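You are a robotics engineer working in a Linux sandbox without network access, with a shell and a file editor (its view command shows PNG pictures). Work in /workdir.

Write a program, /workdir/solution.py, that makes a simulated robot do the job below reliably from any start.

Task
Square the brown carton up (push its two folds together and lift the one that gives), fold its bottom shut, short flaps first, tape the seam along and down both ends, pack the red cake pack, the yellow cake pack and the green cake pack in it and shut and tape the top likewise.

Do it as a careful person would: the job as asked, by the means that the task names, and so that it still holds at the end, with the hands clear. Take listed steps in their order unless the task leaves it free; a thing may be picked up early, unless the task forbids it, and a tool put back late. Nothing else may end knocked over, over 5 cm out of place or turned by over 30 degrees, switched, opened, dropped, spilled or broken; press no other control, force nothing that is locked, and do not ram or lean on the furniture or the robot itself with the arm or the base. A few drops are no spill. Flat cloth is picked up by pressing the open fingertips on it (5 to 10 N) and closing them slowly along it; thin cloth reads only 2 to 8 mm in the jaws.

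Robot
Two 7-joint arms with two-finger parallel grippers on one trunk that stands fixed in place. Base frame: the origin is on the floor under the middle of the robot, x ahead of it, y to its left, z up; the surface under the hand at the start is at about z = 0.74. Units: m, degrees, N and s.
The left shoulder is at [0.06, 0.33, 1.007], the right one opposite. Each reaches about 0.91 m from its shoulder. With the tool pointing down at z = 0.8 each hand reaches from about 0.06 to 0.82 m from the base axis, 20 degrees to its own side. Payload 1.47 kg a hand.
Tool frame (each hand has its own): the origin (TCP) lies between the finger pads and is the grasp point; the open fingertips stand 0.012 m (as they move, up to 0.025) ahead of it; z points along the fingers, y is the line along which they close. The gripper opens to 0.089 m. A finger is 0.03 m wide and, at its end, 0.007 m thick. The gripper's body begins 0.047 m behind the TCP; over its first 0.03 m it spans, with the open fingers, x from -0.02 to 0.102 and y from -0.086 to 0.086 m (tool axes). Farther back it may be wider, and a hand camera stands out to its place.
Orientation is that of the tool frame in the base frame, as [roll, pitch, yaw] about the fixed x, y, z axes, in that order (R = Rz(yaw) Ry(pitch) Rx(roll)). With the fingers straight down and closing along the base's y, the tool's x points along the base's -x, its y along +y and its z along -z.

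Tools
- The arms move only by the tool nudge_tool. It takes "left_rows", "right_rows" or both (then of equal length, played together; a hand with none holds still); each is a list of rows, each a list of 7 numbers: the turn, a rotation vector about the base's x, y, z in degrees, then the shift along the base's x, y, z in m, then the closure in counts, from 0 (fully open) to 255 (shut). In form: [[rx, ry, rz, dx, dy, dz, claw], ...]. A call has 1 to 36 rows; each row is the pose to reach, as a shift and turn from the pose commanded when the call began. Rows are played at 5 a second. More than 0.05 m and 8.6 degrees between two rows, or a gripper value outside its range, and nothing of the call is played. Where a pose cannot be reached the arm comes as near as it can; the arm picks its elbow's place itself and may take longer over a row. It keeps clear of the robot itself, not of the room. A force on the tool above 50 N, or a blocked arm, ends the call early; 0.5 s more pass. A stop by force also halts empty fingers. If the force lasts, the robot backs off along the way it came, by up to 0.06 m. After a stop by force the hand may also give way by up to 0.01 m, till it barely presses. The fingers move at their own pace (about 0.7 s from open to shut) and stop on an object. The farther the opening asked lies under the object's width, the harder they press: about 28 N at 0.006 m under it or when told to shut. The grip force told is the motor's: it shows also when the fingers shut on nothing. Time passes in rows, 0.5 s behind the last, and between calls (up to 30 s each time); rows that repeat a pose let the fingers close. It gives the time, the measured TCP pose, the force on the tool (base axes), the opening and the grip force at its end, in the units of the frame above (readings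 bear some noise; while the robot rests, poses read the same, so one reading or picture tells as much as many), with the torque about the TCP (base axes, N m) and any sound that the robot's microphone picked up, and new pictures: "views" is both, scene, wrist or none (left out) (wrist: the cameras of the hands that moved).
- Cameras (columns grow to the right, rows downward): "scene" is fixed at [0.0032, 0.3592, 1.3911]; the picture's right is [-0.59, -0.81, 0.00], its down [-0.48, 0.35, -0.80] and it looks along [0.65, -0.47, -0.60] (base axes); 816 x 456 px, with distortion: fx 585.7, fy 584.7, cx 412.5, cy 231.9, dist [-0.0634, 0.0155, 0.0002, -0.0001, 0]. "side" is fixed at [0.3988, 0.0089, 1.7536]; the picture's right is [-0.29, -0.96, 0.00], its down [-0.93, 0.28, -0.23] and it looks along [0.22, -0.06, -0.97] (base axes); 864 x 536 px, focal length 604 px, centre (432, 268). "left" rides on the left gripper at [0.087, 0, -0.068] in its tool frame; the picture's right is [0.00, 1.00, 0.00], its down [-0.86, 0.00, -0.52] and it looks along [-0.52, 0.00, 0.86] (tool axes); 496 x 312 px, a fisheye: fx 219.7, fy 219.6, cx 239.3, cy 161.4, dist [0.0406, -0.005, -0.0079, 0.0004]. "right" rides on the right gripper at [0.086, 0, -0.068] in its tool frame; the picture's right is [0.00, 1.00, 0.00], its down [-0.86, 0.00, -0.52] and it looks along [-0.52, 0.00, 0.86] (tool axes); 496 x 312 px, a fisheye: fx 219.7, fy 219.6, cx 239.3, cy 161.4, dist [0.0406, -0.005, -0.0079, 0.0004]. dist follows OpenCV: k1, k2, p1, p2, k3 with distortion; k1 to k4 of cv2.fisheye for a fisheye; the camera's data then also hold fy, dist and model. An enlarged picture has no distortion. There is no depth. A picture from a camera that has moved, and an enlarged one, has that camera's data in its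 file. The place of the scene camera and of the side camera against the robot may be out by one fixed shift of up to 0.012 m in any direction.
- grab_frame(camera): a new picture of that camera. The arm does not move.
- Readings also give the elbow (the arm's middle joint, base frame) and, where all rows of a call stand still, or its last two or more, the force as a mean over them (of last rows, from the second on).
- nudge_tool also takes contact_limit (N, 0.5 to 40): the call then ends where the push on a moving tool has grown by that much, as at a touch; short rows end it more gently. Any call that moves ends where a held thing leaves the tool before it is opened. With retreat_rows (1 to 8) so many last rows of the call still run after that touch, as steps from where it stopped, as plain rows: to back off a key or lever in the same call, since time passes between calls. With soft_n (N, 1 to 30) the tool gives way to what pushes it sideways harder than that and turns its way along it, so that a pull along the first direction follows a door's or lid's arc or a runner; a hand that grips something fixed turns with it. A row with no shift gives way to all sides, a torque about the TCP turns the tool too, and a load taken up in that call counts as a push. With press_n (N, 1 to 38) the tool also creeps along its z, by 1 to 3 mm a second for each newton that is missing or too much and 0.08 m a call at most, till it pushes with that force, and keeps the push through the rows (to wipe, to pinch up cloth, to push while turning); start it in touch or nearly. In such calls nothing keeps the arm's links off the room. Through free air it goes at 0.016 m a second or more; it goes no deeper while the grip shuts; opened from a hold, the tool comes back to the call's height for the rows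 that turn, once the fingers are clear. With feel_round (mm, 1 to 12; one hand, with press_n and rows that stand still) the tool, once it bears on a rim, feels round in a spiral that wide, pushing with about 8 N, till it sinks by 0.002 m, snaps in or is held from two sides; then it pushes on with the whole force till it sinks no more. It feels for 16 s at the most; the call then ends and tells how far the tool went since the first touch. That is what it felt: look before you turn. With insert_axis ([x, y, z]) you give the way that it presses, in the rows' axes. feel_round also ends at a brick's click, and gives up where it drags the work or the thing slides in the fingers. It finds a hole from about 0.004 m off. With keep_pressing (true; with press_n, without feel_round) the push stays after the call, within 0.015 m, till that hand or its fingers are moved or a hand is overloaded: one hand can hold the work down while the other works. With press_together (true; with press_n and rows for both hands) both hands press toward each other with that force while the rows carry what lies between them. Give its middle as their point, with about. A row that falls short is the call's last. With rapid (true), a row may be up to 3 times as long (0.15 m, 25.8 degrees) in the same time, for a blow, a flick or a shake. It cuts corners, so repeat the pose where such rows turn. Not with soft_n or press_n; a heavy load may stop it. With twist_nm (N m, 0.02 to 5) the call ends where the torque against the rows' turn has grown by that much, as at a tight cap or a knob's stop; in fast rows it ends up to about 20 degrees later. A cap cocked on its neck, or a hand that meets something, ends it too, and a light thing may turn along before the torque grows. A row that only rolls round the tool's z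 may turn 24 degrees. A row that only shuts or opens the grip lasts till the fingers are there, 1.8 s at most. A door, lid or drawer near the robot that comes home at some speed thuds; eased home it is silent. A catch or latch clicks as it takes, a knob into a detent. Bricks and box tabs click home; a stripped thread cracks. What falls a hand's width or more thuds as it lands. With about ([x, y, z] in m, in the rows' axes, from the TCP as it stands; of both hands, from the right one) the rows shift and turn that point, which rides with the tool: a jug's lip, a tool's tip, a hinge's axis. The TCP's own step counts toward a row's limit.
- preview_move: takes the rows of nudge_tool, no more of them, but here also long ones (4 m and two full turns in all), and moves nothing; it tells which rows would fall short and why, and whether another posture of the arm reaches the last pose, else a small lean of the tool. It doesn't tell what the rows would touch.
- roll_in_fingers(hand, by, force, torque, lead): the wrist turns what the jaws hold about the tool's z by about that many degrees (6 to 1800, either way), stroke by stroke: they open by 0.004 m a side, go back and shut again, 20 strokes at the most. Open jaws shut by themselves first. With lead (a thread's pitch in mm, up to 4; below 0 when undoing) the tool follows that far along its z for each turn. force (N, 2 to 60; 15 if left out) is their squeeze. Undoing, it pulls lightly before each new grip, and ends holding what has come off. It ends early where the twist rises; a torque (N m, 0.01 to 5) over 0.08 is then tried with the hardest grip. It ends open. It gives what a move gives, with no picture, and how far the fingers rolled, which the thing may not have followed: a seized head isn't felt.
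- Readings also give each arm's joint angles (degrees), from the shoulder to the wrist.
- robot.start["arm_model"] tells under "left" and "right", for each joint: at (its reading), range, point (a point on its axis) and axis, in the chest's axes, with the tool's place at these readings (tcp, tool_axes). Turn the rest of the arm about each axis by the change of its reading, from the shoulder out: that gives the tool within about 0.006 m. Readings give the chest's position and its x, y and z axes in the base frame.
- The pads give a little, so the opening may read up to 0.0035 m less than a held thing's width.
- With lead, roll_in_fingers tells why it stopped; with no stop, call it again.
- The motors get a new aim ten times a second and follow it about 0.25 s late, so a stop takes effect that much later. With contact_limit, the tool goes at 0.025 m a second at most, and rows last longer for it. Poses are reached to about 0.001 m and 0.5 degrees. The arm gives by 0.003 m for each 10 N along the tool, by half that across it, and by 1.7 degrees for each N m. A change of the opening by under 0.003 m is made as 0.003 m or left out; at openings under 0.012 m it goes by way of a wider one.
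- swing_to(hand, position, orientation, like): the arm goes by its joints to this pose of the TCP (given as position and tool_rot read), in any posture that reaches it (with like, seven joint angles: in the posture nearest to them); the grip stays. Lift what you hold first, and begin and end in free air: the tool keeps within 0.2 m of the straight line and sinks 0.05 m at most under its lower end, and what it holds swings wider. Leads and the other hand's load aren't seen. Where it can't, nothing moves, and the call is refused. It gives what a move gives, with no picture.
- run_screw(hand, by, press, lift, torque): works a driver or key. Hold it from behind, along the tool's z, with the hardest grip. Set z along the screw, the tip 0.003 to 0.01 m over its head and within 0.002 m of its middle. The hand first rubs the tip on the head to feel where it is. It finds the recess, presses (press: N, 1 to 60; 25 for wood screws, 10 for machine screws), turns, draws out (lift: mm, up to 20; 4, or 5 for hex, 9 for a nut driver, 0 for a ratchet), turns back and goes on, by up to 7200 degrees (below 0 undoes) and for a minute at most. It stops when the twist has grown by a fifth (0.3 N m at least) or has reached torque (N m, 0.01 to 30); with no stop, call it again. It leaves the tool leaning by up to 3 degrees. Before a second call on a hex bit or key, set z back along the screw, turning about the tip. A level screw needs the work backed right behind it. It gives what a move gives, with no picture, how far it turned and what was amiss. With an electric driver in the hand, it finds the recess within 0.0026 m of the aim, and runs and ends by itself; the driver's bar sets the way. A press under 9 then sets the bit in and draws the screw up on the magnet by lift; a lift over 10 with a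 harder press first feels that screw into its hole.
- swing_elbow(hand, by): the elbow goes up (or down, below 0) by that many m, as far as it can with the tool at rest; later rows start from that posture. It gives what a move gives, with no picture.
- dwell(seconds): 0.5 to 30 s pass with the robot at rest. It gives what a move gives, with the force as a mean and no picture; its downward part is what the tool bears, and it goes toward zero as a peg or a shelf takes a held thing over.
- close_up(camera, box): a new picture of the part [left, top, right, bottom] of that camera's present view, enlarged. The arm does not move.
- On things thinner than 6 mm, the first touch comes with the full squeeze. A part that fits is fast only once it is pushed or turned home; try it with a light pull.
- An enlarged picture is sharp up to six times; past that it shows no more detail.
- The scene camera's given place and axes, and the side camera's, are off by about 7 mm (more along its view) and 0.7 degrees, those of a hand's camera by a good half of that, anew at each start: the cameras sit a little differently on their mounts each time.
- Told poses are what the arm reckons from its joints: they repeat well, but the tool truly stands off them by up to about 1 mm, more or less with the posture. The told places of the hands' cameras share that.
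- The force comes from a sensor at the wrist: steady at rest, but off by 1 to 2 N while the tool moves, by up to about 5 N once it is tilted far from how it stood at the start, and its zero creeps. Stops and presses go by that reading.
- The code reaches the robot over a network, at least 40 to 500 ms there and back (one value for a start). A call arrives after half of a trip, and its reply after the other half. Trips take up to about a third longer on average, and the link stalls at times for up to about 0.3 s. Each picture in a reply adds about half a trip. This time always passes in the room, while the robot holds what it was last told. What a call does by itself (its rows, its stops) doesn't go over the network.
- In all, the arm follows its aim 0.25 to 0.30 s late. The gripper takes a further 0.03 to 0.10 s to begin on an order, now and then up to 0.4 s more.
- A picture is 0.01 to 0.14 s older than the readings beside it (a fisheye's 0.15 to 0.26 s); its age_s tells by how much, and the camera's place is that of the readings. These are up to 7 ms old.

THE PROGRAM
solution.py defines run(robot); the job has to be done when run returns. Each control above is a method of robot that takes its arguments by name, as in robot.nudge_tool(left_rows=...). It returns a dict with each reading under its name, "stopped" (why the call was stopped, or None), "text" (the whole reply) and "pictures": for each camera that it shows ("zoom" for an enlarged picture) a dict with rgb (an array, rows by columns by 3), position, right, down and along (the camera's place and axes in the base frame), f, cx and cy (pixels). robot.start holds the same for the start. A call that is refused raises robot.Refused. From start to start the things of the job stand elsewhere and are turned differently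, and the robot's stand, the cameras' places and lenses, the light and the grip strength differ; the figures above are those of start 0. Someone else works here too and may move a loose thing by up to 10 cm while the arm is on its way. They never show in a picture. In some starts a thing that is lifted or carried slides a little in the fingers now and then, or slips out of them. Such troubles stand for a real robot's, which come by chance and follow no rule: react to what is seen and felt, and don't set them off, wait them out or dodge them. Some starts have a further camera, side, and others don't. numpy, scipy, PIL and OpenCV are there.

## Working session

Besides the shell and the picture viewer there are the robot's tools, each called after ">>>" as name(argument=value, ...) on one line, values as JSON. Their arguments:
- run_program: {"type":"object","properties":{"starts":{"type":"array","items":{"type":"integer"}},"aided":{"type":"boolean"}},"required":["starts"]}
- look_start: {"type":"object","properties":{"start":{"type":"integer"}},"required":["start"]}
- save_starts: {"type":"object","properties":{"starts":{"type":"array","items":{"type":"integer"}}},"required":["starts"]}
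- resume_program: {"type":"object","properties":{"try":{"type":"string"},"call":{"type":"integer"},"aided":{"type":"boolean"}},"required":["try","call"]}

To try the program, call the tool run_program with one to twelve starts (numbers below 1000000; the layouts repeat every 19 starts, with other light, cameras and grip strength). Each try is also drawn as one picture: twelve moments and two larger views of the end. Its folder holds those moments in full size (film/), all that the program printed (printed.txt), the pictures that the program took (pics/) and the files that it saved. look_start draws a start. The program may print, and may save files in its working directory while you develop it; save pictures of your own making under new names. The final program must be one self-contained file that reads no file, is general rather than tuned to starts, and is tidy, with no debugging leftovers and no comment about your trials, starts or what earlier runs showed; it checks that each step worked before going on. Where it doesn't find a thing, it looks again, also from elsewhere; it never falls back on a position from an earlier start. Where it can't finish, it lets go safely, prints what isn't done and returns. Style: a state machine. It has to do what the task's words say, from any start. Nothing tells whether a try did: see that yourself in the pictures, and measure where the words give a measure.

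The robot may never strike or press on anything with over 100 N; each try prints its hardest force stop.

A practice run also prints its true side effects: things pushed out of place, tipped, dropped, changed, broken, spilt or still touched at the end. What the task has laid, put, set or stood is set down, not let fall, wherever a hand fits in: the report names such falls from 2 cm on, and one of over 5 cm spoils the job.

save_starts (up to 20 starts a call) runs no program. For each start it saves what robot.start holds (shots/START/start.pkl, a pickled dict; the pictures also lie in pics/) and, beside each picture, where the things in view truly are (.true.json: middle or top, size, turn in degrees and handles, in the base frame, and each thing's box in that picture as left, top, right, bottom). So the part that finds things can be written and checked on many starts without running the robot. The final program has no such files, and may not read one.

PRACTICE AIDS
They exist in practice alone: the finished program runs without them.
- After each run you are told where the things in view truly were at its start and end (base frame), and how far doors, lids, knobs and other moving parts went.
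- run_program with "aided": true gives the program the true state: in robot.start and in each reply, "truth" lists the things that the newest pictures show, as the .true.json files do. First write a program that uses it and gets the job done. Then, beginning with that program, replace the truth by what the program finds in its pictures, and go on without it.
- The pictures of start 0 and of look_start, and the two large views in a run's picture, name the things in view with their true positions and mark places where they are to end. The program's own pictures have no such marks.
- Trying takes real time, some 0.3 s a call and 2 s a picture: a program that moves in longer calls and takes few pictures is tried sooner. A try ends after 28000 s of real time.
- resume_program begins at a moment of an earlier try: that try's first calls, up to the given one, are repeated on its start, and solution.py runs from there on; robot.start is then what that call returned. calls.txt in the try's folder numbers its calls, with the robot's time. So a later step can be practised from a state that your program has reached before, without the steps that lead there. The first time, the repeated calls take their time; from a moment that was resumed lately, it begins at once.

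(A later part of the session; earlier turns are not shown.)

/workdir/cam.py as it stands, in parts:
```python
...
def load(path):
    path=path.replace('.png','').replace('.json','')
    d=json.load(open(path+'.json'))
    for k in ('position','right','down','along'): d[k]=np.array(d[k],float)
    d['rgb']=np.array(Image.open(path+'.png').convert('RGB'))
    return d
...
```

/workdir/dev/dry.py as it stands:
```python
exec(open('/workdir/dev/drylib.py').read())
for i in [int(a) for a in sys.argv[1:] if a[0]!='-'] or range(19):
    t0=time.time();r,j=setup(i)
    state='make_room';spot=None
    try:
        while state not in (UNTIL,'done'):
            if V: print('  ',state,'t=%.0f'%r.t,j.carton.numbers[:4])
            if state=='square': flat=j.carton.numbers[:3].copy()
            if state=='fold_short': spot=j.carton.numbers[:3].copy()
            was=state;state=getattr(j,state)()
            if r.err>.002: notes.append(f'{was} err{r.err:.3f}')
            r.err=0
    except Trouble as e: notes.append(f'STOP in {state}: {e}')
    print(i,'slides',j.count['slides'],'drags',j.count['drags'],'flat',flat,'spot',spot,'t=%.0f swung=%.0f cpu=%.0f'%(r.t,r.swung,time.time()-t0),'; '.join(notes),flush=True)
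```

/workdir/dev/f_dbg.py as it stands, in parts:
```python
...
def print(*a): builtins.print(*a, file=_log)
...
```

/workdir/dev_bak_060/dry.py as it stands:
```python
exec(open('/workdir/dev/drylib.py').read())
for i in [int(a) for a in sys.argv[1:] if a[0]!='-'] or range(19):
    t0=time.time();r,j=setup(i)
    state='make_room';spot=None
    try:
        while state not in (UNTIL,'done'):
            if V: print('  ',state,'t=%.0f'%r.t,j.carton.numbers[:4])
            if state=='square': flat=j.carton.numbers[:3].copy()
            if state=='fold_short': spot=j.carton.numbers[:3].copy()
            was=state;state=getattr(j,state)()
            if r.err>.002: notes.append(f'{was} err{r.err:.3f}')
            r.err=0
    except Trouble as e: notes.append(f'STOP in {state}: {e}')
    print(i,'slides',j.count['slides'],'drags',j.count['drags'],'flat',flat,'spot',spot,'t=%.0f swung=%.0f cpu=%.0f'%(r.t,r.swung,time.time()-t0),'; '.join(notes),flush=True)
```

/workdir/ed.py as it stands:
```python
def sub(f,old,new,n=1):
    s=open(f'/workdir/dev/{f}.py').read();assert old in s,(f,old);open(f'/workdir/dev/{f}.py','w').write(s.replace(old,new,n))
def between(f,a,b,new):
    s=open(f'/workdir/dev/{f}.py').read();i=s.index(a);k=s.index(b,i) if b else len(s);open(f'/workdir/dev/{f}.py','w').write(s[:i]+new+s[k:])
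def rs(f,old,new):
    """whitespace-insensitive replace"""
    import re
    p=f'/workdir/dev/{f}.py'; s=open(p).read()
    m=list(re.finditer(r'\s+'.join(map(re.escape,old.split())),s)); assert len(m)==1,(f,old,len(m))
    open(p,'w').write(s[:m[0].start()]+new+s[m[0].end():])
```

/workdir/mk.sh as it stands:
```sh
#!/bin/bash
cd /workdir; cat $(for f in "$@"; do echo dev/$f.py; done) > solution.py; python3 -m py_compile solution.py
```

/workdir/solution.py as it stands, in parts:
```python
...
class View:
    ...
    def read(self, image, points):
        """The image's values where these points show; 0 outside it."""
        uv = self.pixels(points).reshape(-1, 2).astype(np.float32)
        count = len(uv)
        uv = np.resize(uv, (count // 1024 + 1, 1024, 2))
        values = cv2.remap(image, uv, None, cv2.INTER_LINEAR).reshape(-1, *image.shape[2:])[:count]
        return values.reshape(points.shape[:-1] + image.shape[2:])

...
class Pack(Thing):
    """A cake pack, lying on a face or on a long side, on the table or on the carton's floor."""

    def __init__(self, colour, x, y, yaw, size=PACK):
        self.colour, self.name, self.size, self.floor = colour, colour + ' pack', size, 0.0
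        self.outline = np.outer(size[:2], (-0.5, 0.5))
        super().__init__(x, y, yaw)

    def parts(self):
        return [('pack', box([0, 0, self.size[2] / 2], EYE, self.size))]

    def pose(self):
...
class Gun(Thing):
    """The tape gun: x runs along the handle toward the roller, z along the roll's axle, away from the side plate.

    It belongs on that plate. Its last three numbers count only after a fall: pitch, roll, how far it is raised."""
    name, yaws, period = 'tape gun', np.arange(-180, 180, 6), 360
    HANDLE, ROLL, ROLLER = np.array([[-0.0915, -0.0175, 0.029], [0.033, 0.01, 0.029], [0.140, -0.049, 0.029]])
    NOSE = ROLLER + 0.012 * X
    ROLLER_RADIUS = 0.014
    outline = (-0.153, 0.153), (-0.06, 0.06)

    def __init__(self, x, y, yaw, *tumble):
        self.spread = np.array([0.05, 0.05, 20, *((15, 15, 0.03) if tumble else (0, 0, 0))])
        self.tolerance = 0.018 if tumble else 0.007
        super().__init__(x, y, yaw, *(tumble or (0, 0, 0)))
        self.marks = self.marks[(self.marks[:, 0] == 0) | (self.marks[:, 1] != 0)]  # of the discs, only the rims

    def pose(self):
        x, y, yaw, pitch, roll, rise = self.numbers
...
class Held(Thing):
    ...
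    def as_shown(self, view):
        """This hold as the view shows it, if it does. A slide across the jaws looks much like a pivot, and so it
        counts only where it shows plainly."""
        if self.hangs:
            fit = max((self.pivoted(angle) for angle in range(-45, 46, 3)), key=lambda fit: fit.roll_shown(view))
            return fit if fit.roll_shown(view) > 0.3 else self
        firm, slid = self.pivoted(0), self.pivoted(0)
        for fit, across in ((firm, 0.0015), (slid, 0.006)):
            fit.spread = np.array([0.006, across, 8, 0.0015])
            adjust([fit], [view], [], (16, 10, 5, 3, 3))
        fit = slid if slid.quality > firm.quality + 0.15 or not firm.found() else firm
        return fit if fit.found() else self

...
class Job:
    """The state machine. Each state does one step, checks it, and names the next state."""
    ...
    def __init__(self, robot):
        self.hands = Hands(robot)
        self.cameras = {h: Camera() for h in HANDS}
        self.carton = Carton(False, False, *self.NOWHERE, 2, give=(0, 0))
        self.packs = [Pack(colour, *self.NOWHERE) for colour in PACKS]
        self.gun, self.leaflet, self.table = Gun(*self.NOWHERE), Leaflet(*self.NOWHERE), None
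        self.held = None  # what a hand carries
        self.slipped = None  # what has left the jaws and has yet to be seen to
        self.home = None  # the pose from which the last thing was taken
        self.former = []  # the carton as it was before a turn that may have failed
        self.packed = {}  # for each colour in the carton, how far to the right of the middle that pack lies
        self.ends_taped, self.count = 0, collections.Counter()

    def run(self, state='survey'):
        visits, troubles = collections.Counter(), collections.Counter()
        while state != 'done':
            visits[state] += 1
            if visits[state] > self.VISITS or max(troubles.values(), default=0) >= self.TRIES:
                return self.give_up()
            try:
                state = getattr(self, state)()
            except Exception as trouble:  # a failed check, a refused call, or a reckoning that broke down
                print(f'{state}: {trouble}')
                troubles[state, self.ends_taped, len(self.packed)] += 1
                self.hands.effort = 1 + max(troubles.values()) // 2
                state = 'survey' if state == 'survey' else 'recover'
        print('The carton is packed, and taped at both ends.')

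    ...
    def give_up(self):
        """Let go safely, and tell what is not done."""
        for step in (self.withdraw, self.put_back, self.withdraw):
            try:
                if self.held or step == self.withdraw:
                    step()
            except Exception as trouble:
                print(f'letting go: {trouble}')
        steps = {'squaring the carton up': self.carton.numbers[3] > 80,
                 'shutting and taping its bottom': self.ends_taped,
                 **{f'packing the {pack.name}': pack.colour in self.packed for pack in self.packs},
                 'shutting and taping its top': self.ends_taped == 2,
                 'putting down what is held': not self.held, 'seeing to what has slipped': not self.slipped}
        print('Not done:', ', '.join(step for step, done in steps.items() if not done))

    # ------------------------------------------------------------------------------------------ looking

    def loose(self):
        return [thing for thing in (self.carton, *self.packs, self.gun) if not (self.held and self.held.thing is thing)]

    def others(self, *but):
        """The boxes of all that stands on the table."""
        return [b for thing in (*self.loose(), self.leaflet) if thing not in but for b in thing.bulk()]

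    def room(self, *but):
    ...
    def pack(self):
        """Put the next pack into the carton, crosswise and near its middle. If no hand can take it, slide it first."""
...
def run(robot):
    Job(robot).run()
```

```bash
cd /workdir && python3 - <<'EOF'
from ed import *
sub('f_eyes','''    """A cake pack, lying on a face or on a long side, on the table or on the carton's floor."""
''','''    """A cake pack, lying on a face or on a long side, on the table or on the carton's floor."""
    swivel = 2  # how far it is apt to pivot in the jaws
''')
sub('f_eyes','''    ROLLER_RADIUS = 0.014
''','''    ROLLER_RADIUS = 0.014
    swivel = 8  # how far it is apt to pivot in the jaws
''')
sub('f_eyes','''np.array([0.006, across, 8, 0.0015])''','''np.array([0.006, across, self.thing.swivel, 0.0015])''')
EOF
./mk.sh f_head f_eyes f_arm f_hands f_job; awk 'length>120' solution.py | wc -l
OMP_NUM_THREADS=1 python3 dev/g13.py | tail -8
sed -n 1,62p solution.py; echo ...; grep -n "#" solution.py | grep -v -- "-----"; echo; grep -niE "open\(|pickle|json|truth|\btrial|debug|\btodo|start [0-9]|\brun [0-9]|time\.sleep|import " solution.py; grep -n "print(" solution.py
python3 - <<'EOF'
import ast,re,collections
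s=open('/workdir/solution.py').read();t=ast.parse(s)
words=collections.Counter(re.findall(r'\w+',s))
names={n.name for n in ast.walk(t) if isinstance(n,(ast.FunctionDef,ast.ClassDef))}|{n.id for n in ast.walk(t) if isinstance(n,ast.Name) and isinstance(n.ctx,ast.Store)}|{n.attr for n in ast.walk(t) if isinstance(n,ast.Attribute) and isinstance(n.ctx,ast.Store)}|{a.asname or a.name for n in ast.walk(t) if isinstance(n,(ast.Import,ast.ImportFrom)) for a in n.names}
print('used once only:',[n for n in names if words[n]<2])
EOF
```

```text
0
43 555 y 12 q0.60/15   1.4   0.2   0.8 | q0.39/23   1.3   1.1  -6.9 | q0.82/17   0.8   7.4  -4.0 -> 0.4 err 5.8 still 5.3
78 458 r 24 q0.43/9  -3.0   0.1   0.3 | q0.50/9  -3.3   0.2   3.9 | q0.64/9  -3.4   2.2   2.6 -> 0.3 
78 513 y 24 q0.50/9  -3.7   0.0   0.1 | q0.63/14  -4.0   0.2  -4.7 | q0.63/14  -3.9   2.0  -4.7 -> 0.1 
78 561 y 24 q0.50/9  -3.7   0.0   0.1 | q0.63/14  -3.9   0.1  -4.6 | q0.47/10  -4.1   1.8  -4.1 -> 0.1 
78 626 g 12 q0.45/15  -1.1  -0.1  -0.5 | q0.38/19   0.3  -0.2  -9.7 | q0.62/21  -0.8  -2.7  -6.8 -> 0.0 
78 681 g 24 q0.36/9  -4.1  -0.0  -0.1 | q0.11/13  -1.0  -0.2  -5.8 | q0.56/11  -1.4  -2.0  -9.7 -> 0.0 
"""Square up a flat carton, fold and tape its bottom, pack three cake packs in it, fold and tape its top.

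The job is a state machine (class Job). Below it lie the two arms with a clearance model and a planner
(Arm, Hands), and the eyes, which fit models made of boxes to the hand cameras' pictures (View, Thing).
Lengths are in metres, angles in degrees, forces in newtons, all in the base frame unless said otherwise.
"""
import collections
import contextlib
import copy
import functools
import itertools
import re

import cv2
import numpy as np
from scipy.sparse.csgraph import dijkstra
from scipy.spatial.transform import Rotation

X, Y, Z = EYE = np.eye(3)
HANDS = ('left', 'right')
OTHER = dict(zip(HANDS, HANDS[::-1]))
TABLE = 0.74

# The carton: length and width between its folds, the board, the flaps, and how far their hinges lie from its middle.
LENGTH, WIDTH, BOARD, FLAP = 0.210, 0.160, 0.003, 0.081
LONG_HINGE, SHORT_HINGE = 0.0457, 0.0417
PACK = np.array([0.135, 0.056, 0.038])
PACKS = ('red', 'yellow', 'green')
LEFT, RIGHT, NEAR, FAR = range(4)

Pose = collections.namedtuple('Pose', 'p R claw')
Way = collections.namedtuple('Way', 'poses postures balls option margins score')


class Trouble(Exception):
    """A step did not come out as it should."""


class NoWay(Trouble):
    """No move was found for a step, and none was made."""


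def require(condition, otherwise, kind=Trouble):
    if not condition:
        raise kind(otherwise)


# ---------------------------------------------------------------------------------------------- geometry

def sin(angle):
    return np.sin(np.radians(angle))


def cos(angle):
    return np.cos(np.radians(angle))


def unit(v):
    v = np.asarray(v, float)
    return v / np.linalg.norm(v, axis=-1, keepdims=True)


...
24:# The carton: length and width between its folds, the board, the flaps, and how far their hinges lie from its middle.
455:    swivel = 2  # how far it is apt to pivot in the jaws
495:    swivel = 8  # how far it is apt to pivot in the jaws
502:        self.marks = self.marks[(self.marks[:, 0] == 0) | (self.marks[:, 1] != 0)]  # of the discs, only the rims
1270:    DIP = 62  # how steeply the gun hangs from its handle's end
1280:        self.held = None  # what a hand carries
1281:        self.slipped = None  # what has left the jaws and has yet to be seen to
1282:        self.home = None  # the pose from which the last thing was taken
1283:        self.former = []  # the carton as it was before a turn that may have failed
1284:        self.packed = {}  # for each colour in the carton, how far to the right of the middle that pack lies
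1295:            except Exception as trouble:  # a failed check, a refused call, or a reckoning that broke down

7:import collections
8:import contextlib
9:import copy
10:import functools
11:import itertools
12:import re
14:import cv2
15:import numpy as np
16:from scipy.sparse.csgraph import dijkstra
17:from scipy.spatial.transform import Rotation
1296:                print(f'{state}: {trouble}')
1300:        print('The carton is packed, and taped at both ends.')
1449:                print(f'letting go: {trouble}')
1455:        print('Not done:', ', '.join(step for step, done in steps.items() if not done))
2169:            print('Not done: the tape is not seen to stick all along its way')
used once only: []
```

```bash
cd /workdir && python3 - <<'EOF'
from ed import *
sub('f_job','''        self.ends_taped, self.count = 0, collections.Counter()
''','''        self.flawed = []  # the ends on which tape is not seen all along its way, even after more strips
        self.ends_taped, self.count = 0, collections.Counter()
''')
sub('f_job','''        print('The carton is packed, and taped at both ends.')
''','''        self.report()

    def report(self):
        """Tell what is not done."""
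        steps = {'squaring the carton up': self.carton.numbers[3] > 80,
                 'shutting and taping its bottom': self.ends_taped,
                 **{f'packing the {pack.name}': pack.colour in self.packed for pack in self.packs},
                 'shutting and taping its top': self.ends_taped == 2,
                 **{f'taping its {end} without a gap': False for end in self.flawed},
                 'putting down what is held': not self.held, 'seeing to what has slipped': not self.slipped}
        left = ', '.join(step for step, done in steps.items() if not done)
        print(f'Not done: {left}.' if left else 'The carton is packed, and taped at both ends.')
''')
between('f_job',"""        steps = {'squaring the carton up': self.carton.numbers[3] > 80,
                 'shutting and taping its bottom': self.ends_taped,
                 **{f'packing the {pack.name}': pack.colour in self.packed for pack in self.packs},
                 'shutting and taping its top': self.ends_taped == 2,
                 'putting down""","\n    # ------------------------------------------------------------------------------------------ looking","")
sub('f_job','''        """Let go safely, and tell what is not done."""''','''        """Let go safely."""''')
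sub('f_job','''                return self.give_up()
''','''                self.give_up()
                break
''')
sub('f_job','''            print('Not done: the tape is not seen to stick all along its way')
''','''            self.flawed.append('top' if carton.other_end_shut else 'bottom')
''')
EOF
./mk.sh f_head f_eyes f_arm f_hands f_job; awk 'length>120' solution.py | wc -l; diff solution_061.py solution.py
export OMP_NUM_THREADS=1; (timeout 400 python3 dev/dry.py 12 2>&1 | tail -4 & timeout 400 python3 dev/dry.py 16 2>&1 | tail -4; wait)
python3 - <<'EOF'
import pickle,glob,solution as S
class R:
    Refused=type('Refused',(Exception,),{})
    start=pickle.load(open(sorted(glob.glob('/workdir/shots/*/start.pkl'))[0],'rb'))
    def __getattr__(s,n):
        def f(**k): raise s.Refused('refused for the test')
        return f
S.run(R())
j=S.Job(R());j.carton.numbers[3]=88;j.ends_taped=2;j.packed=dict.fromkeys(S.PACKS,0);j.report();j.flawed=['top'];j.report()
EOF
```

```text
0
454a455
>     swivel = 2  # how far it is apt to pivot in the jaws
493a495
>     swivel = 8  # how far it is apt to pivot in the jaws
645c647
<             fit.spread = np.array([0.006, across, 8, 0.0015])
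---
>             fit.spread = np.array([0.006, across, self.thing.swivel, 0.0015])
1282a1285
>         self.flawed = []  # the ends on which tape is not seen all along its way, even after more strips
1290c1293,1294
<                 return self.give_up()
---
>                 self.give_up()
>                 break
1298c1302,1313
<         print('The carton is packed, and taped at both ends.')
---
>         self.report()
> 
>     def report(self):
>         """Tell what is not done."""
>         steps = {'squaring the carton up': self.carton.numbers[3] > 80,
>                  'shutting and taping its bottom': self.ends_taped,
>                  **{f'packing the {pack.name}': pack.colour in self.packed for pack in self.packs},
>                  'shutting and taping its top': self.ends_taped == 2,
>                  **{f'taping its {end} without a gap': False for end in self.flawed},
>                  'putting down what is held': not self.held, 'seeing to what has slipped': not self.slipped}
>         left = ', '.join(step for step, done in steps.items() if not done)
>         print(f'Not done: {left}.' if left else 'The carton is packed, and taped at both ends.')
1441c1456
<         """Let go safely, and tell what is not done."""
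---
>         """Let go safely."""
1448,1453d1462
<         steps = {'squaring the carton up': self.carton.numbers[3] > 80,
<                  'shutting and taping its bottom': self.ends_taped,
<                  **{f'packing the {pack.name}': pack.colour in self.packed for pack in self.packs},
<                  'shutting and taping its top': self.ends_taped == 2,
<                  'putting down what is held': not self.held, 'seeing to what has slipped': not self.slipped}
<         print('Not done:', ', '.join(step for step, done in steps.items() if not done))
2167c2176
<             print('Not done: the tape is not seen to stick all along its way')
---
>             self.flawed.append('top' if carton.other_end_shut else 'bottom')
12 slides 1 drags 0 flat [  0.52  -0.17 -90.22] spot [  0.5   -0.13 -72.  ] t=877 swung=7246 cpu=40 r:pack.way_to NONE
16 slides 0 drags 1 flat [  0.49  -0.12 -85.  ] spot [  0.5   -0.13 -72.  ] t=885 swung=7326 cpu=48 l:carry.make c0.2; r:pack.way_to NONE; r:pack.way_to NONE
survey: refused for the test
survey: refused for the test
survey: refused for the test
survey: refused for the test
Not done: squaring the carton up, shutting and taping its bottom, packing the red pack, packing the yellow pack, packing the green pack, shutting and taping its top.
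The carton is packed, and taped at both ends.
Not done: taping its top without a gap.
```

```bash
cd /workdir && cp solution.py solution_064.py && rm -rf dev_bak_064 && mkdir dev_bak_064 && cp dev/f_*.py dev_bak_064/ && md5sum solution.py
```

```text
815006b42218e5c267d30080beceddb2  solution.py
```

>>> run_program(starts=[88,89,90,91,92,93,94,95,96,97,98,99], aided=false)

```text
start 88: the program ran to its end; ended at 1182 s after 706 calls; force stops 0; side effects: none; picture: runs/064_start88/film.png
truly, at the start (base frame, m): brown carton middle [0.52, -0.17, 0.742], turned -90.0 degrees; red cake pack middle [0.412, 0.166, 0.759], turned 98.0 degrees; brown carton inside top [0.48, -0.17, 0.823], turned -90.0 degrees; yellow cake pack middle [0.525, 0.075, 0.759], turned -93.0 degrees; green cake pack middle [0.682, 0.142, 0.759], turned -30.0 degrees; brown carton left bottom flap middle [0.438, -0.145, 0.748], turned to 0.0 degrees (shut 90.0, open 0.0); brown carton front bottom flap middle [0.434, -0.17, 0.742], turned to 0.0 degrees (shut 90.0, open 0.0); brown carton left wall middle [0.52, -0.145, 0.748], turned to 2.0 degrees (shut 90.0, open 0.0); brown carton back bottom flap middle [0.434, -0.33, 0.751], turned to 0.0 degrees (shut 90.0, open 0.0); brown carton left top flap middle [0.602, -0.145, 0.748], turned to 0.0 degrees (shut 90.0, open 0.0); brown carton back wall middle [0.52, -0.33, 0.751], turned to 178.0 degrees (shut 90.0, open 0.0); brown carton front top flap middle [0.606, -0.17, 0.742], turned to 0.0 degrees (shut 90.0, open 0.0); brown carton back top flap middle [0.606, -0.33, 0.751], turned to 0.0 degrees (shut 90.0, open 0.0)
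truly, at the end (base frame, m): brown carton middle [0.618, -0.099, 0.787], turned -75.0 degrees; red cake pack middle [0.558, -0.198, 0.766], turned -163.0 degrees; brown carton inside top [0.539, -0.12, 0.748], turned -75.0 degrees; yellow cake pack middle [0.521, -0.048, 0.766], turned -163.0 degrees; green cake pack middle [0.54, -0.122, 0.766], turned 15.0 degrees; brown carton right top flap middle [0.555, -0.187, 0.829], turned to 90.0 degrees (shut 90.0, open 0.0); brown carton left top flap middle [0.524, -0.058, 0.829], turned to 90.0 degrees (shut 90.0, open 0.0); brown carton left wall middle [0.512, -0.019, 0.787], turned to 88.1 degrees (shut 90.0, open 0.0); brown carton right wall middle [0.567, -0.226, 0.787], turned to 88.1 degrees (shut 90.0, open 0.0); brown carton back top flap middle [0.501, -0.136, 0.833], turned to 90.3 degrees (shut 90.0, open 0.0); brown carton front top flap middle [0.579, -0.11, 0.833], turned to 90.3 degrees (shut 90.0, open 0.0); brown carton left bottom flap middle [0.524, -0.058, 0.745], turned to 89.7 degrees (shut 90.0, open 0.0); brown carton back wall middle [0.461, -0.146, 0.787], turned to 91.9 degrees (shut 90.0, open 0.0); blue tape gun middle [0.528, -0.584, 0.769], turned -1.0 degrees; brown carton back bottom flap middle [0.501, -0.136, 0.742], turned to 90.0 degrees (shut 90.0, open 0.0); leaflet middle [0.869, -0.25, 0.873], turned -90.0 degrees
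truly, parts that move: brown carton left bottom flap turns from 90 (shut) to 0 (open) degrees: 0 at the start, 0 to 124.5 on the way, 89.7 at the end; brown carton front bottom flap turns from 90 (shut) to 0 (open) degrees: 0 at the start, 0 to 90.3 on the way, 90 at the end; brown carton left wall turns from 90 (shut) to 0 (open) degrees: 2 at the start, 2 to 135 on the way, 88.1 at the end; brown carton back bottom flap turns from 90 (shut) to 0 (open) degrees: 0 at the start, 0 to 90.3 on the way, 90 at the end; brown carton left top flap turns from 90 (shut) to 0 (open) degrees: 0 at the start, 0 to 114.5 on the way, 90 at the end; brown carton back wall turns from 90 (shut) to 0 (open) degrees: 178 at the start, 45 to 178 on the way, 91.9 at the end; brown carton front top flap turns from 90 (shut) to 0 (open) degrees: 0 at the start, -33.9 to 90.3 on the way, 90.3 at the end; brown carton back top flap turns from 90 (shut) to 0 (open) degrees: 0 at the start, -57.3 to 90.3 on the way, 90.3 at the end
The carton is packed, and taped at both ends.

start 89: the program ran to its end; ended at 1522 s after 789 calls; force stops 0; side effects: none; picture: runs/064_start89/film.png
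truly, at the start (base frame, m): brown carton middle [0.678, -0.198, 0.742], turned -76.0 degrees; red cake pack middle [0.493, 0.042, 0.759], turned 147.0 degrees; brown carton inside top [0.639, -0.207, 0.823], turned -76.0 degrees; yellow cake pack middle [0.661, 0.105, 0.759], turned -113.0 degrees; green cake pack middle [0.806, 0.07, 0.759], turned 41.0 degrees; brown carton left bottom flap middle [0.592, -0.193, 0.748], turned to 0.0 degrees (shut 90.0, open 0.0); brown carton front bottom flap middle [0.594, -0.218, 0.742], turned to 0.0 degrees (shut 90.0, open 0.0); brown carton left wall middle [0.672, -0.173, 0.748], turned to 2.0 degrees (shut 90.0, open 0.0); brown carton back bottom flap middle [0.632, -0.374, 0.751], turned to 0.0 degrees (shut 90.0, open 0.0); brown carton right bottom flap middle [0.641, -0.397, 0.745], turned to -0.0 degrees (shut 90.0, open 0.0)
truly, at the end (base frame, m): brown carton middle [0.643, -0.104, 0.787], turned -75.0 degrees; red cake pack middle [0.586, -0.202, 0.766], turned -163.0 degrees; brown carton inside top [0.564, -0.125, 0.748], turned -75.0 degrees; yellow cake pack middle [0.545, -0.054, 0.766], turned -163.0 degrees; green cake pack middle [0.565, -0.129, 0.766], turned 16.0 degrees; brown carton left top flap middle [0.549, -0.064, 0.829], turned to 90.0 degrees (shut 90.0, open 0.0); brown carton right top flap middle [0.581, -0.192, 0.829], turned to 90.0 degrees (shut 90.0, open 0.0); brown carton left wall middle [0.537, -0.025, 0.787], turned to 87.8 degrees (shut 90.0, open 0.0); brown carton right wall middle [0.593, -0.231, 0.787], turned to 87.8 degrees (shut 90.0, open 0.0); brown carton back top flap middle [0.526, -0.142, 0.833], turned to 90.3 degrees (shut 90.0, open 0.0); brown carton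 front top flap middle [0.604, -0.114, 0.833], turned to 90.3 degrees (shut 90.0, open 0.0); brown carton left bottom flap middle [0.549, -0.064, 0.745], turned to 89.7 degrees (shut 90.0, open 0.0); brown carton back wall middle [0.487, -0.153, 0.787], turned to 92.2 degrees (shut 90.0, open 0.0); blue tape gun middle [0.675, -0.569, 0.769], turned 1.0 degrees; brown carton back bottom flap middle [0.526, -0.142, 0.742], turned to 90.0 degrees (shut 90.0, open 0.0); brown carton front bottom flap middle [0.604, -0.114, 0.742], turned to 90.0 degrees (shut 90.0, open 0.0)
truly, parts that move: brown carton left bottom flap turns from 90 (shut) to 0 (open) degrees: 0 at the start, 0 to 121.7 on the way, 89.7 at the end; brown carton front bottom flap turns from 90 (shut) to 0 (open) degrees: 0 at the start, 0 to 90.3 on the way, 90 at the end; brown carton left wall turns from 90 (shut) to 0 (open) degrees: 2 at the start, 2 to 135 on the way, 87.8 at the end; brown carton back bottom flap turns from 90 (shut) to 0 (open) degrees: 0 at the start, 0 to 90.3 on the way, 90 at the end; brown carton right bottom flap turns from 90 (shut) to 0 (open) degrees: -0 at the start, -0.1 to 121.1 on the way, 89.7 at the end; brown carton back wall turns from 90 (shut) to 0 (open) degrees: 178 at the start, 45 to 178 on the way, 92.2 at the end; brown carton left top flap turns from 90 (shut) to 0 (open) degrees: 0 at the start, 0 to 115.1 on the way, 90 at the end; brown carton front top flap turns from 90 (shut) to 0 (open) degrees: 0 at the start, -40.7 to 90.3 on the way, 90.3 at the end
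The carton is packed, and taped at both ends.

start 90: the program ran to its end; ended at 1402 s after 793 calls; force stops 0; side effects: none; picture: runs/064_start90/film.png
truly, at the start (base frame, m): brown carton middle [0.646, -0.049, 0.742], turned -98.0 degrees; red cake pack middle [0.542, 0.239, 0.759], turned -134.0 degrees; brown carton inside top [0.606, -0.043, 0.823], turned -98.0 degrees; yellow cake pack middle [0.683, 0.209, 0.759], turned -100.0 degrees; green cake pack middle [0.882, 0.217, 0.759], turned -105.0 degrees; brown carton back bottom flap middle [0.538, -0.195, 0.751], turned to 0.0 degrees (shut 90.0, open 0.0); brown carton front bottom flap middle [0.56, -0.037, 0.742], turned to 0.0 degrees (shut 90.0, open 0.0); brown carton left bottom flap middle [0.567, -0.013, 0.748], turned to 0.0 degrees (shut 90.0, open 0.0); brown carton back wall middle [0.623, -0.207, 0.751], turned to 178.0 degrees (shut 90.0, open 0.0); brown carton left wall middle [0.649, -0.024, 0.748], turned to 2.0 degrees (shut 90.0, open 0.0); brown carton back top flap middle [0.708, -0.219, 0.751], turned to 0.0 degrees (shut 90.0, open 0.0); brown carton front top flap middle [0.731, -0.061, 0.742], turned to 0.0 degrees (shut 90.0, open 0.0); brown carton left top flap middle [0.731, -0.036, 0.748], turned to 0.0 degrees (shut 90.0, open 0.0)
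truly, at the end (base frame, m): brown carton middle [0.651, -0.062, 0.787], turned -74.0 degrees; red cake pack middle [0.6, -0.16, 0.766], turned -162.0 degrees; brown carton inside top [0.572, -0.085, 0.748], turned -74.0 degrees; yellow cake pack middle [0.551, -0.014, 0.766], turned -162.0 degrees; green cake pack middle [0.573, -0.088, 0.766], turned 16.0 degrees; brown carton right top flap middle [0.59, -0.152, 0.829], turned to 90.0 degrees (shut 90.0, open 0.0); brown carton left top flap middle [0.556, -0.024, 0.829], turned to 90.0 degrees (shut 90.0, open 0.0); brown carton right wall middle [0.602, -0.19, 0.787], turned to 87.6 degrees (shut 90.0, open 0.0); brown carton left wall middle [0.543, 0.015, 0.787], turned to 87.6 degrees (shut 90.0, open 0.0); brown carton back top flap middle [0.534, -0.102, 0.833], turned to 90.3 degrees (shut 90.0, open 0.0); brown carton front top flap middle [0.612, -0.073, 0.833], turned to 90.3 degrees (shut 90.0, open 0.0); blue tape gun middle [0.663, -0.465, 0.769], turned 13.0 degrees; brown carton left bottom flap middle [0.556, -0.024, 0.745], turned to 89.7 degrees (shut 90.0, open 0.0); brown carton back wall middle [0.495, -0.113, 0.787], turned to 92.4 degrees (shut 90.0, open 0.0); brown carton back bottom flap middle [0.534, -0.102, 0.742], turned to 90.0 degrees (shut 90.0, open 0.0); brown carton front bottom flap middle [0.612, -0.073, 0.742], turned to 90.0 degrees (shut 90.0, open 0.0)
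truly, parts that move: brown carton back bottom flap turns from 90 (shut) to 0 (open) degrees: 0 at the start, 0 to 90.3 on the way, 90 at the end; brown carton front bottom flap turns from 90 (shut) to 0 (open) degrees: 0 at the start, 0 to 90.3 on the way, 90 at the end; brown carton left bottom flap turns from 90 (shut) to 0 (open) degrees: 0 at the start, 0 to 121 on the way, 89.7 at the end; brown carton back wall turns from 90 (shut) to 0 (open) degrees: 178 at the start, 45 to 178 on the way, 92.4 at the end; brown carton left wall turns from 90 (shut) to 0 (open) degrees: 2 at the start, 2 to 135 on the way, 87.6 at the end; brown carton back top flap turns from 90 (shut) to 0 (open) degrees: 0 at the start, -39.6 to 90.3 on the way, 90.3 at the end; brown carton front top flap turns from 90 (shut) to 0 (open) degrees: 0 at the start, -54.5 to 90.3 on the way, 90.3 at the end; brown carton left top flap turns from 90 (shut) to 0 (open) degrees: 0 at the start, 0 to 114 on the way, 90 at the end
take_gun: stopped in row 5 (right hand): the held thing left the tool; the commanded pose is now the measured one
The carton is packed, and taped at both ends.

start 91: the program ran to its end; ended at 1605 s after 821 calls; force stops 0; side effects: none; picture: runs/064_start91/film.png
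truly, at the start (base frame, m): brown carton middle [0.52, -0.198, 0.742], turned -94.0 degrees; red cake pack middle [0.495, -0.014, 0.759], turned -176.0 degrees; brown carton inside top [0.481, -0.195, 0.823], turned -94.0 degrees; yellow cake pack middle [0.548, 0.11, 0.759], turned 83.0 degrees; green cake pack middle [0.773, 0.119, 0.759], turned -114.0 degrees; brown carton back wall middle [0.508, -0.358, 0.751], turned to 178.0 degrees (shut 90.0, open 0.0); brown carton back top flap middle [0.594, -0.364, 0.751], turned to 0.0 degrees (shut 90.0, open 0.0); brown carton back bottom flap middle [0.422, -0.351, 0.751], turned to 0.0 degrees (shut 90.0, open 0.0); brown carton front top flap middle [0.606, -0.205, 0.742], turned to 0.0 degrees (shut 90.0, open 0.0); brown carton left wall middle [0.522, -0.173, 0.748], turned to 2.0 degrees (shut 90.0, open 0.0); brown carton left top flap middle [0.604, -0.179, 0.748], turned to 0.0 degrees (shut 90.0, open 0.0); brown carton front bottom flap middle [0.434, -0.192, 0.742], turned to 0.0 degrees (shut 90.0, open 0.0); brown carton left bottom flap middle [0.44, -0.167, 0.748], turned to 0.0 degrees (shut 90.0, open 0.0); blue tape gun middle [0.663, -0.56, 0.769], turned -1.0 degrees; leaflet middle [0.902, -0.256, 0.873], turned -89.0 degrees
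truly, at the end (base frame, m): brown carton middle [0.597, -0.099, 0.787], turned -74.0 degrees; red cake pack middle [0.544, -0.197, 0.766], turned -162.0 degrees; brown carton inside top [0.519, -0.121, 0.748], turned -74.0 degrees; yellow cake pack middle [0.496, -0.051, 0.766], turned 18.0 degrees; green cake pack middle [0.525, -0.122, 0.766], turned 16.0 degrees; brown carton left top flap middle [0.503, -0.06, 0.829], turned to 90.0 degrees (shut 90.0, open 0.0); brown carton right top flap middle [0.536, -0.188, 0.829], turned to 90.0 degrees (shut 90.0, open 0.0); brown carton left wall middle [0.49, -0.022, 0.787], turned to 87.6 degrees (shut 90.0, open 0.0); brown carton right wall middle [0.549, -0.227, 0.787], turned to 87.6 degrees (shut 90.0, open 0.0); brown carton back top flap middle [0.481, -0.139, 0.833], turned to 90.3 degrees (shut 90.0, open 0.0); brown carton front top flap middle [0.558, -0.11, 0.833], turned to 90.3 degrees (shut 90.0, open 0.0); brown carton left bottom flap middle [0.503, -0.06, 0.745], turned to 89.7 degrees (shut 90.0, open 0.0); brown carton back wall middle [0.442, -0.15, 0.787], turned to 92.4 degrees (shut 90.0, open 0.0); brown carton back bottom flap middle [0.481, -0.139, 0.742], turned to 90.0 degrees (shut 90.0, open 0.0); brown carton front bottom flap middle [0.558, -0.11, 0.742], turned to 90.0 degrees (shut 90.0, open 0.0); blue tape gun middle [0.665, -0.561, 0.769], turned -1.0 degrees
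truly, parts that move: brown carton back wall turns from 90 (shut) to 0 (open) degrees: 178 at the start, 45 to 178 on the way, 92.4 at the end; brown carton back top flap turns from 90 (shut) to 0 (open) degrees: 0 at the start, -50.7 to 90.3 on the way, 90.3 at the end; brown carton back bottom flap turns from 90 (shut) to 0 (open) degrees: 0 at the start, 0 to 90.3 on the way, 90 at the end; brown carton front top flap turns from 90 (shut) to 0 (open) degrees: 0 at the start, -45.6 to 90.3 on the way, 90.3 at the end; brown carton left wall turns from 90 (shut) to 0 (open) degrees: 2 at the start, 2 to 135 on the way, 87.6 at the end; brown carton left top flap turns from 90 (shut) to 0 (open) degrees: 0 at the start, 0 to 114.8 on the way, 90 at the end; brown carton front bottom flap turns from 90 (shut) to 0 (open) degrees: 0 at the start, 0 to 90.3 on the way, 90 at the end; brown carton left bottom flap turns from 90 (shut) to 0 (open) degrees: 0 at the start, 0 to 121 on the way, 89.7 at the end
pack: the green pack is not where it was
The carton is packed, and taped at both ends.

start 92: the program ran to its end; ended at 1453 s after 722 calls; force stops 0; side effects: none; picture: runs/064_start92/film.png
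truly, at the start (base frame, m): red cake pack middle [0.495, 0.146, 0.759], turned 55.0 degrees; brown carton inside top [0.579, -0.077, 0.823], turned -78.0 degrees; yellow cake pack middle [0.64, 0.224, 0.759], turned -105.0 degrees; green cake pack middle [0.778, 0.148, 0.759], turned 38.0 degrees; brown carton front bottom flap middle [0.534, -0.087, 0.742], turned to 0.0 degrees (shut 90.0, open 0.0); brown carton left bottom flap middle [0.532, -0.062, 0.748], turned to 0.0 degrees (shut 90.0, open 0.0); brown carton back bottom flap middle [0.567, -0.243, 0.751], turned to 0.0 degrees (shut 90.0, open 0.0); brown carton right bottom flap middle [0.577, -0.267, 0.745], turned to -0.0 degrees (shut 90.0, open 0.0); brown carton left wall middle [0.613, -0.044, 0.748], turned to 2.0 degrees (shut 90.0, open 0.0); brown carton back wall middle [0.652, -0.225, 0.751], turned to 178.0 degrees (shut 90.0, open 0.0); brown carton right wall middle [0.657, -0.25, 0.745], turned to 2.0 degrees (shut 90.0, open 0.0); brown carton left top flap middle [0.693, -0.027, 0.748], turned to 0.0 degrees (shut 90.0, open 0.0); brown carton front top flap middle [0.703, -0.051, 0.742], turned to 0.0 degrees (shut 90.0, open 0.0); brown carton back top flap middle [0.736, -0.207, 0.751], turned to 0.0 degrees (shut 90.0, open 0.0); brown carton right top flap middle [0.738, -0.232, 0.745], turned to -0.0 degrees (shut 90.0, open 0.0)
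truly, at the end (base frame, m): brown carton middle [0.603, -0.098, 0.787], turned -72.0 degrees; red cake pack middle [0.549, -0.199, 0.766], turned 20.0 degrees; brown carton inside top [0.525, -0.123, 0.748], turned -72.0 degrees; yellow cake pack middle [0.507, -0.051, 0.766], turned -160.0 degrees; green cake pack middle [0.526, -0.125, 0.766], turned 18.0 degrees; brown carton left top flap middle [0.507, -0.063, 0.829], turned to 90.0 degrees (shut 90.0, open 0.0); brown carton right top flap middle [0.545, -0.19, 0.829], turned to 90.0 degrees (shut 90.0, open 0.0); brown carton left wall middle [0.493, -0.024, 0.787], turned to 87.7 degrees (shut 90.0, open 0.0); brown carton right wall middle [0.558, -0.228, 0.787], turned to 87.7 degrees (shut 90.0, open 0.0); brown carton back top flap middle [0.488, -0.142, 0.833], turned to 90.3 degrees (shut 90.0, open 0.0); brown carton front top flap middle [0.564, -0.111, 0.833], turned to 90.3 degrees (shut 90.0, open 0.0); brown carton left bottom flap middle [0.507, -0.063, 0.745], turned to 89.7 degrees (shut 90.0, open 0.0); brown carton back wall middle [0.449, -0.154, 0.787], turned to 92.3 degrees (shut 90.0, open 0.0); blue tape gun middle [0.58, -0.483, 0.769], turned -13.0 degrees; brown carton back bottom flap middle [0.488, -0.142, 0.742], turned to 90.0 degrees (shut 90.0, open 0.0); brown carton front bottom flap middle [0.564, -0.111, 0.742], turned to 90.0 degrees (shut 90.0, open 0.0)
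truly, parts that move: brown carton front bottom flap turns from 90 (shut) to 0 (open) degrees: 0 at the start, 0 to 90.3 on the way, 90 at the end; brown carton left bottom flap turns from 90 (shut) to 0 (open) degrees: 0 at the start, 0 to 130.9 on the way, 89.7 at the end; brown carton back bottom flap turns from 90 (shut) to 0 (open) degrees: 0 at the start, -0.2 to 90.3 on the way, 90 at the end; brown carton right bottom flap turns from 90 (shut) to 0 (open) degrees: -0 at the start, -0.1 to 114.3 on the way, 89.7 at the end; brown carton left wall turns from 90 (shut) to 0 (open) degrees: 2 at the start, 2 to 135 on the way, 87.7 at the end; brown carton back wall turns from 90 (shut) to 0 (open) degrees: 178 at the start, 45 to 178 on the way, 92.3 at the end; brown carton right wall turns from 90 (shut) to 0 (open) degrees: 2 at the start, 2 to 135 on the way, 87.7 at the end; brown carton left top flap turns from 90 (shut) to 0 (open) degrees: 0 at the start, 0 to 114.1 on the way, 90 at the end
The carton is packed, and taped at both ends.

start 93: the program ran to its end; ended at 648 s after 394 calls; force stops 0; side effects: none; picture: runs/064_start93/film.png
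truly, at the start (base frame, m): brown carton middle [0.381, -0.052, 0.742], turned -71.0 degrees; red cake pack middle [0.34, 0.148, 0.759], turned -81.0 degrees; brown carton inside top [0.344, -0.065, 0.823], turned -71.0 degrees; yellow cake pack middle [0.519, 0.142, 0.759], turned 78.0 degrees; green cake pack middle [0.642, 0.214, 0.759], turned -120.0 degrees; brown carton back top flap middle [0.515, -0.175, 0.751], turned to 0.0 degrees (shut 90.0, open 0.0); brown carton front top flap middle [0.463, -0.024, 0.742], turned to 0.0 degrees (shut 90.0, open 0.0); brown carton left top flap middle [0.451, -0.001, 0.748], turned to 0.0 degrees (shut 90.0, open 0.0); brown carton back wall middle [0.434, -0.203, 0.751], turned to 178.0 degrees (shut 90.0, open 0.0); brown carton left wall middle [0.373, -0.028, 0.748], turned to 2.0 degrees (shut 90.0, open 0.0); brown carton right top flap middle [0.52, -0.2, 0.745], turned to -0.0 degrees (shut 90.0, open 0.0); brown carton right wall middle [0.442, -0.227, 0.745], turned to 2.0 degrees (shut 90.0, open 0.0); brown carton back bottom flap middle [0.352, -0.231, 0.751], turned to 0.0 degrees (shut 90.0, open 0.0); brown carton left bottom flap middle [0.295, -0.055, 0.748], turned to 0.0 degrees (shut 90.0, open 0.0); brown carton front bottom flap middle [0.3, -0.08, 0.742], turned to 0.0 degrees (shut 90.0, open 0.0); brown carton right bottom flap middle [0.364, -0.254, 0.745], turned to -0.0 degrees (shut 90.0, open 0.0)
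truly, at the end (base frame, m): brown carton middle [0.422, -0.16, 0.866], turned -71.0 degrees; red cake pack middle [0.34, 0.148, 0.759], turned -81.0 degrees; brown carton inside top [0.499, -0.134, 0.906], turned -71.0 degrees; yellow cake pack middle [0.519, 0.142, 0.759], turned 78.0 degrees; green cake pack middle [0.642, 0.214, 0.759], turned -120.0 degrees; blue tape gun middle [0.584, -0.518, 0.786], turned 13.0 degrees; brown carton right wall middle [0.535, -0.237, 0.866], turned to 88.3 degrees (shut 90.0, open 0.0); brown carton right bottom flap middle [0.522, -0.198, 0.908], turned to 90.0 degrees (shut 90.0, open 0.0); brown carton right top flap middle [0.534, -0.237, 0.784], turned to -0.0 degrees (shut 90.0, open 0.0); brown carton front bottom flap middle [0.461, -0.147, 0.912], turned to 90.3 degrees (shut 90.0, open 0.0); brown carton back bottom flap middle [0.54, -0.125, 0.912], turned to 90.3 degrees (shut 90.0, open 0.0); brown carton front top flap middle [0.422, -0.16, 0.78], turned to 0.4 degrees (shut 90.0, open 0.0)
truly, parts that move: brown carton back top flap turns from 90 (shut) to 0 (open) degrees: 0 at the start, 0 to 3.5 on the way, 1.9 at the end; brown carton front top flap turns from 90 (shut) to 0 (open) degrees: 0 at the start, -0.4 to 5.3 on the way, 0.4 at the end; brown carton left top flap turns from 90 (shut) to 0 (open) degrees: 0 at the start, 0 to 0 on the way, -0 at the end; brown carton back wall turns from 90 (shut) to 0 (open) degrees: 178 at the start, 45 to 178 on the way, 91.7 at the end; brown carton left wall turns from 90 (shut) to 0 (open) degrees: 2 at the start, 2 to 135 on the way, 88.3 at the end; brown carton right top flap turns from 90 (shut) to 0 (open) degrees: -0 at the start, -0 to -0 on the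 way, -0 at the end; brown carton right wall turns from 90 (shut) to 0 (open) degrees: 2 at the start, 2 to 135 on the way, 88.3 at the end; brown carton back bottom flap turns from 90 (shut) to 0 (open) degrees: 0 at the start, 0 to 90.3 on the way, 90.3 at the end
return_gun: stopped (right hand): the held thing left the tool; the commanded pose is now the measured one
fetch_gun: the tape gun is not between the jaws
fetch_gun: the tape gun is not between the jaws
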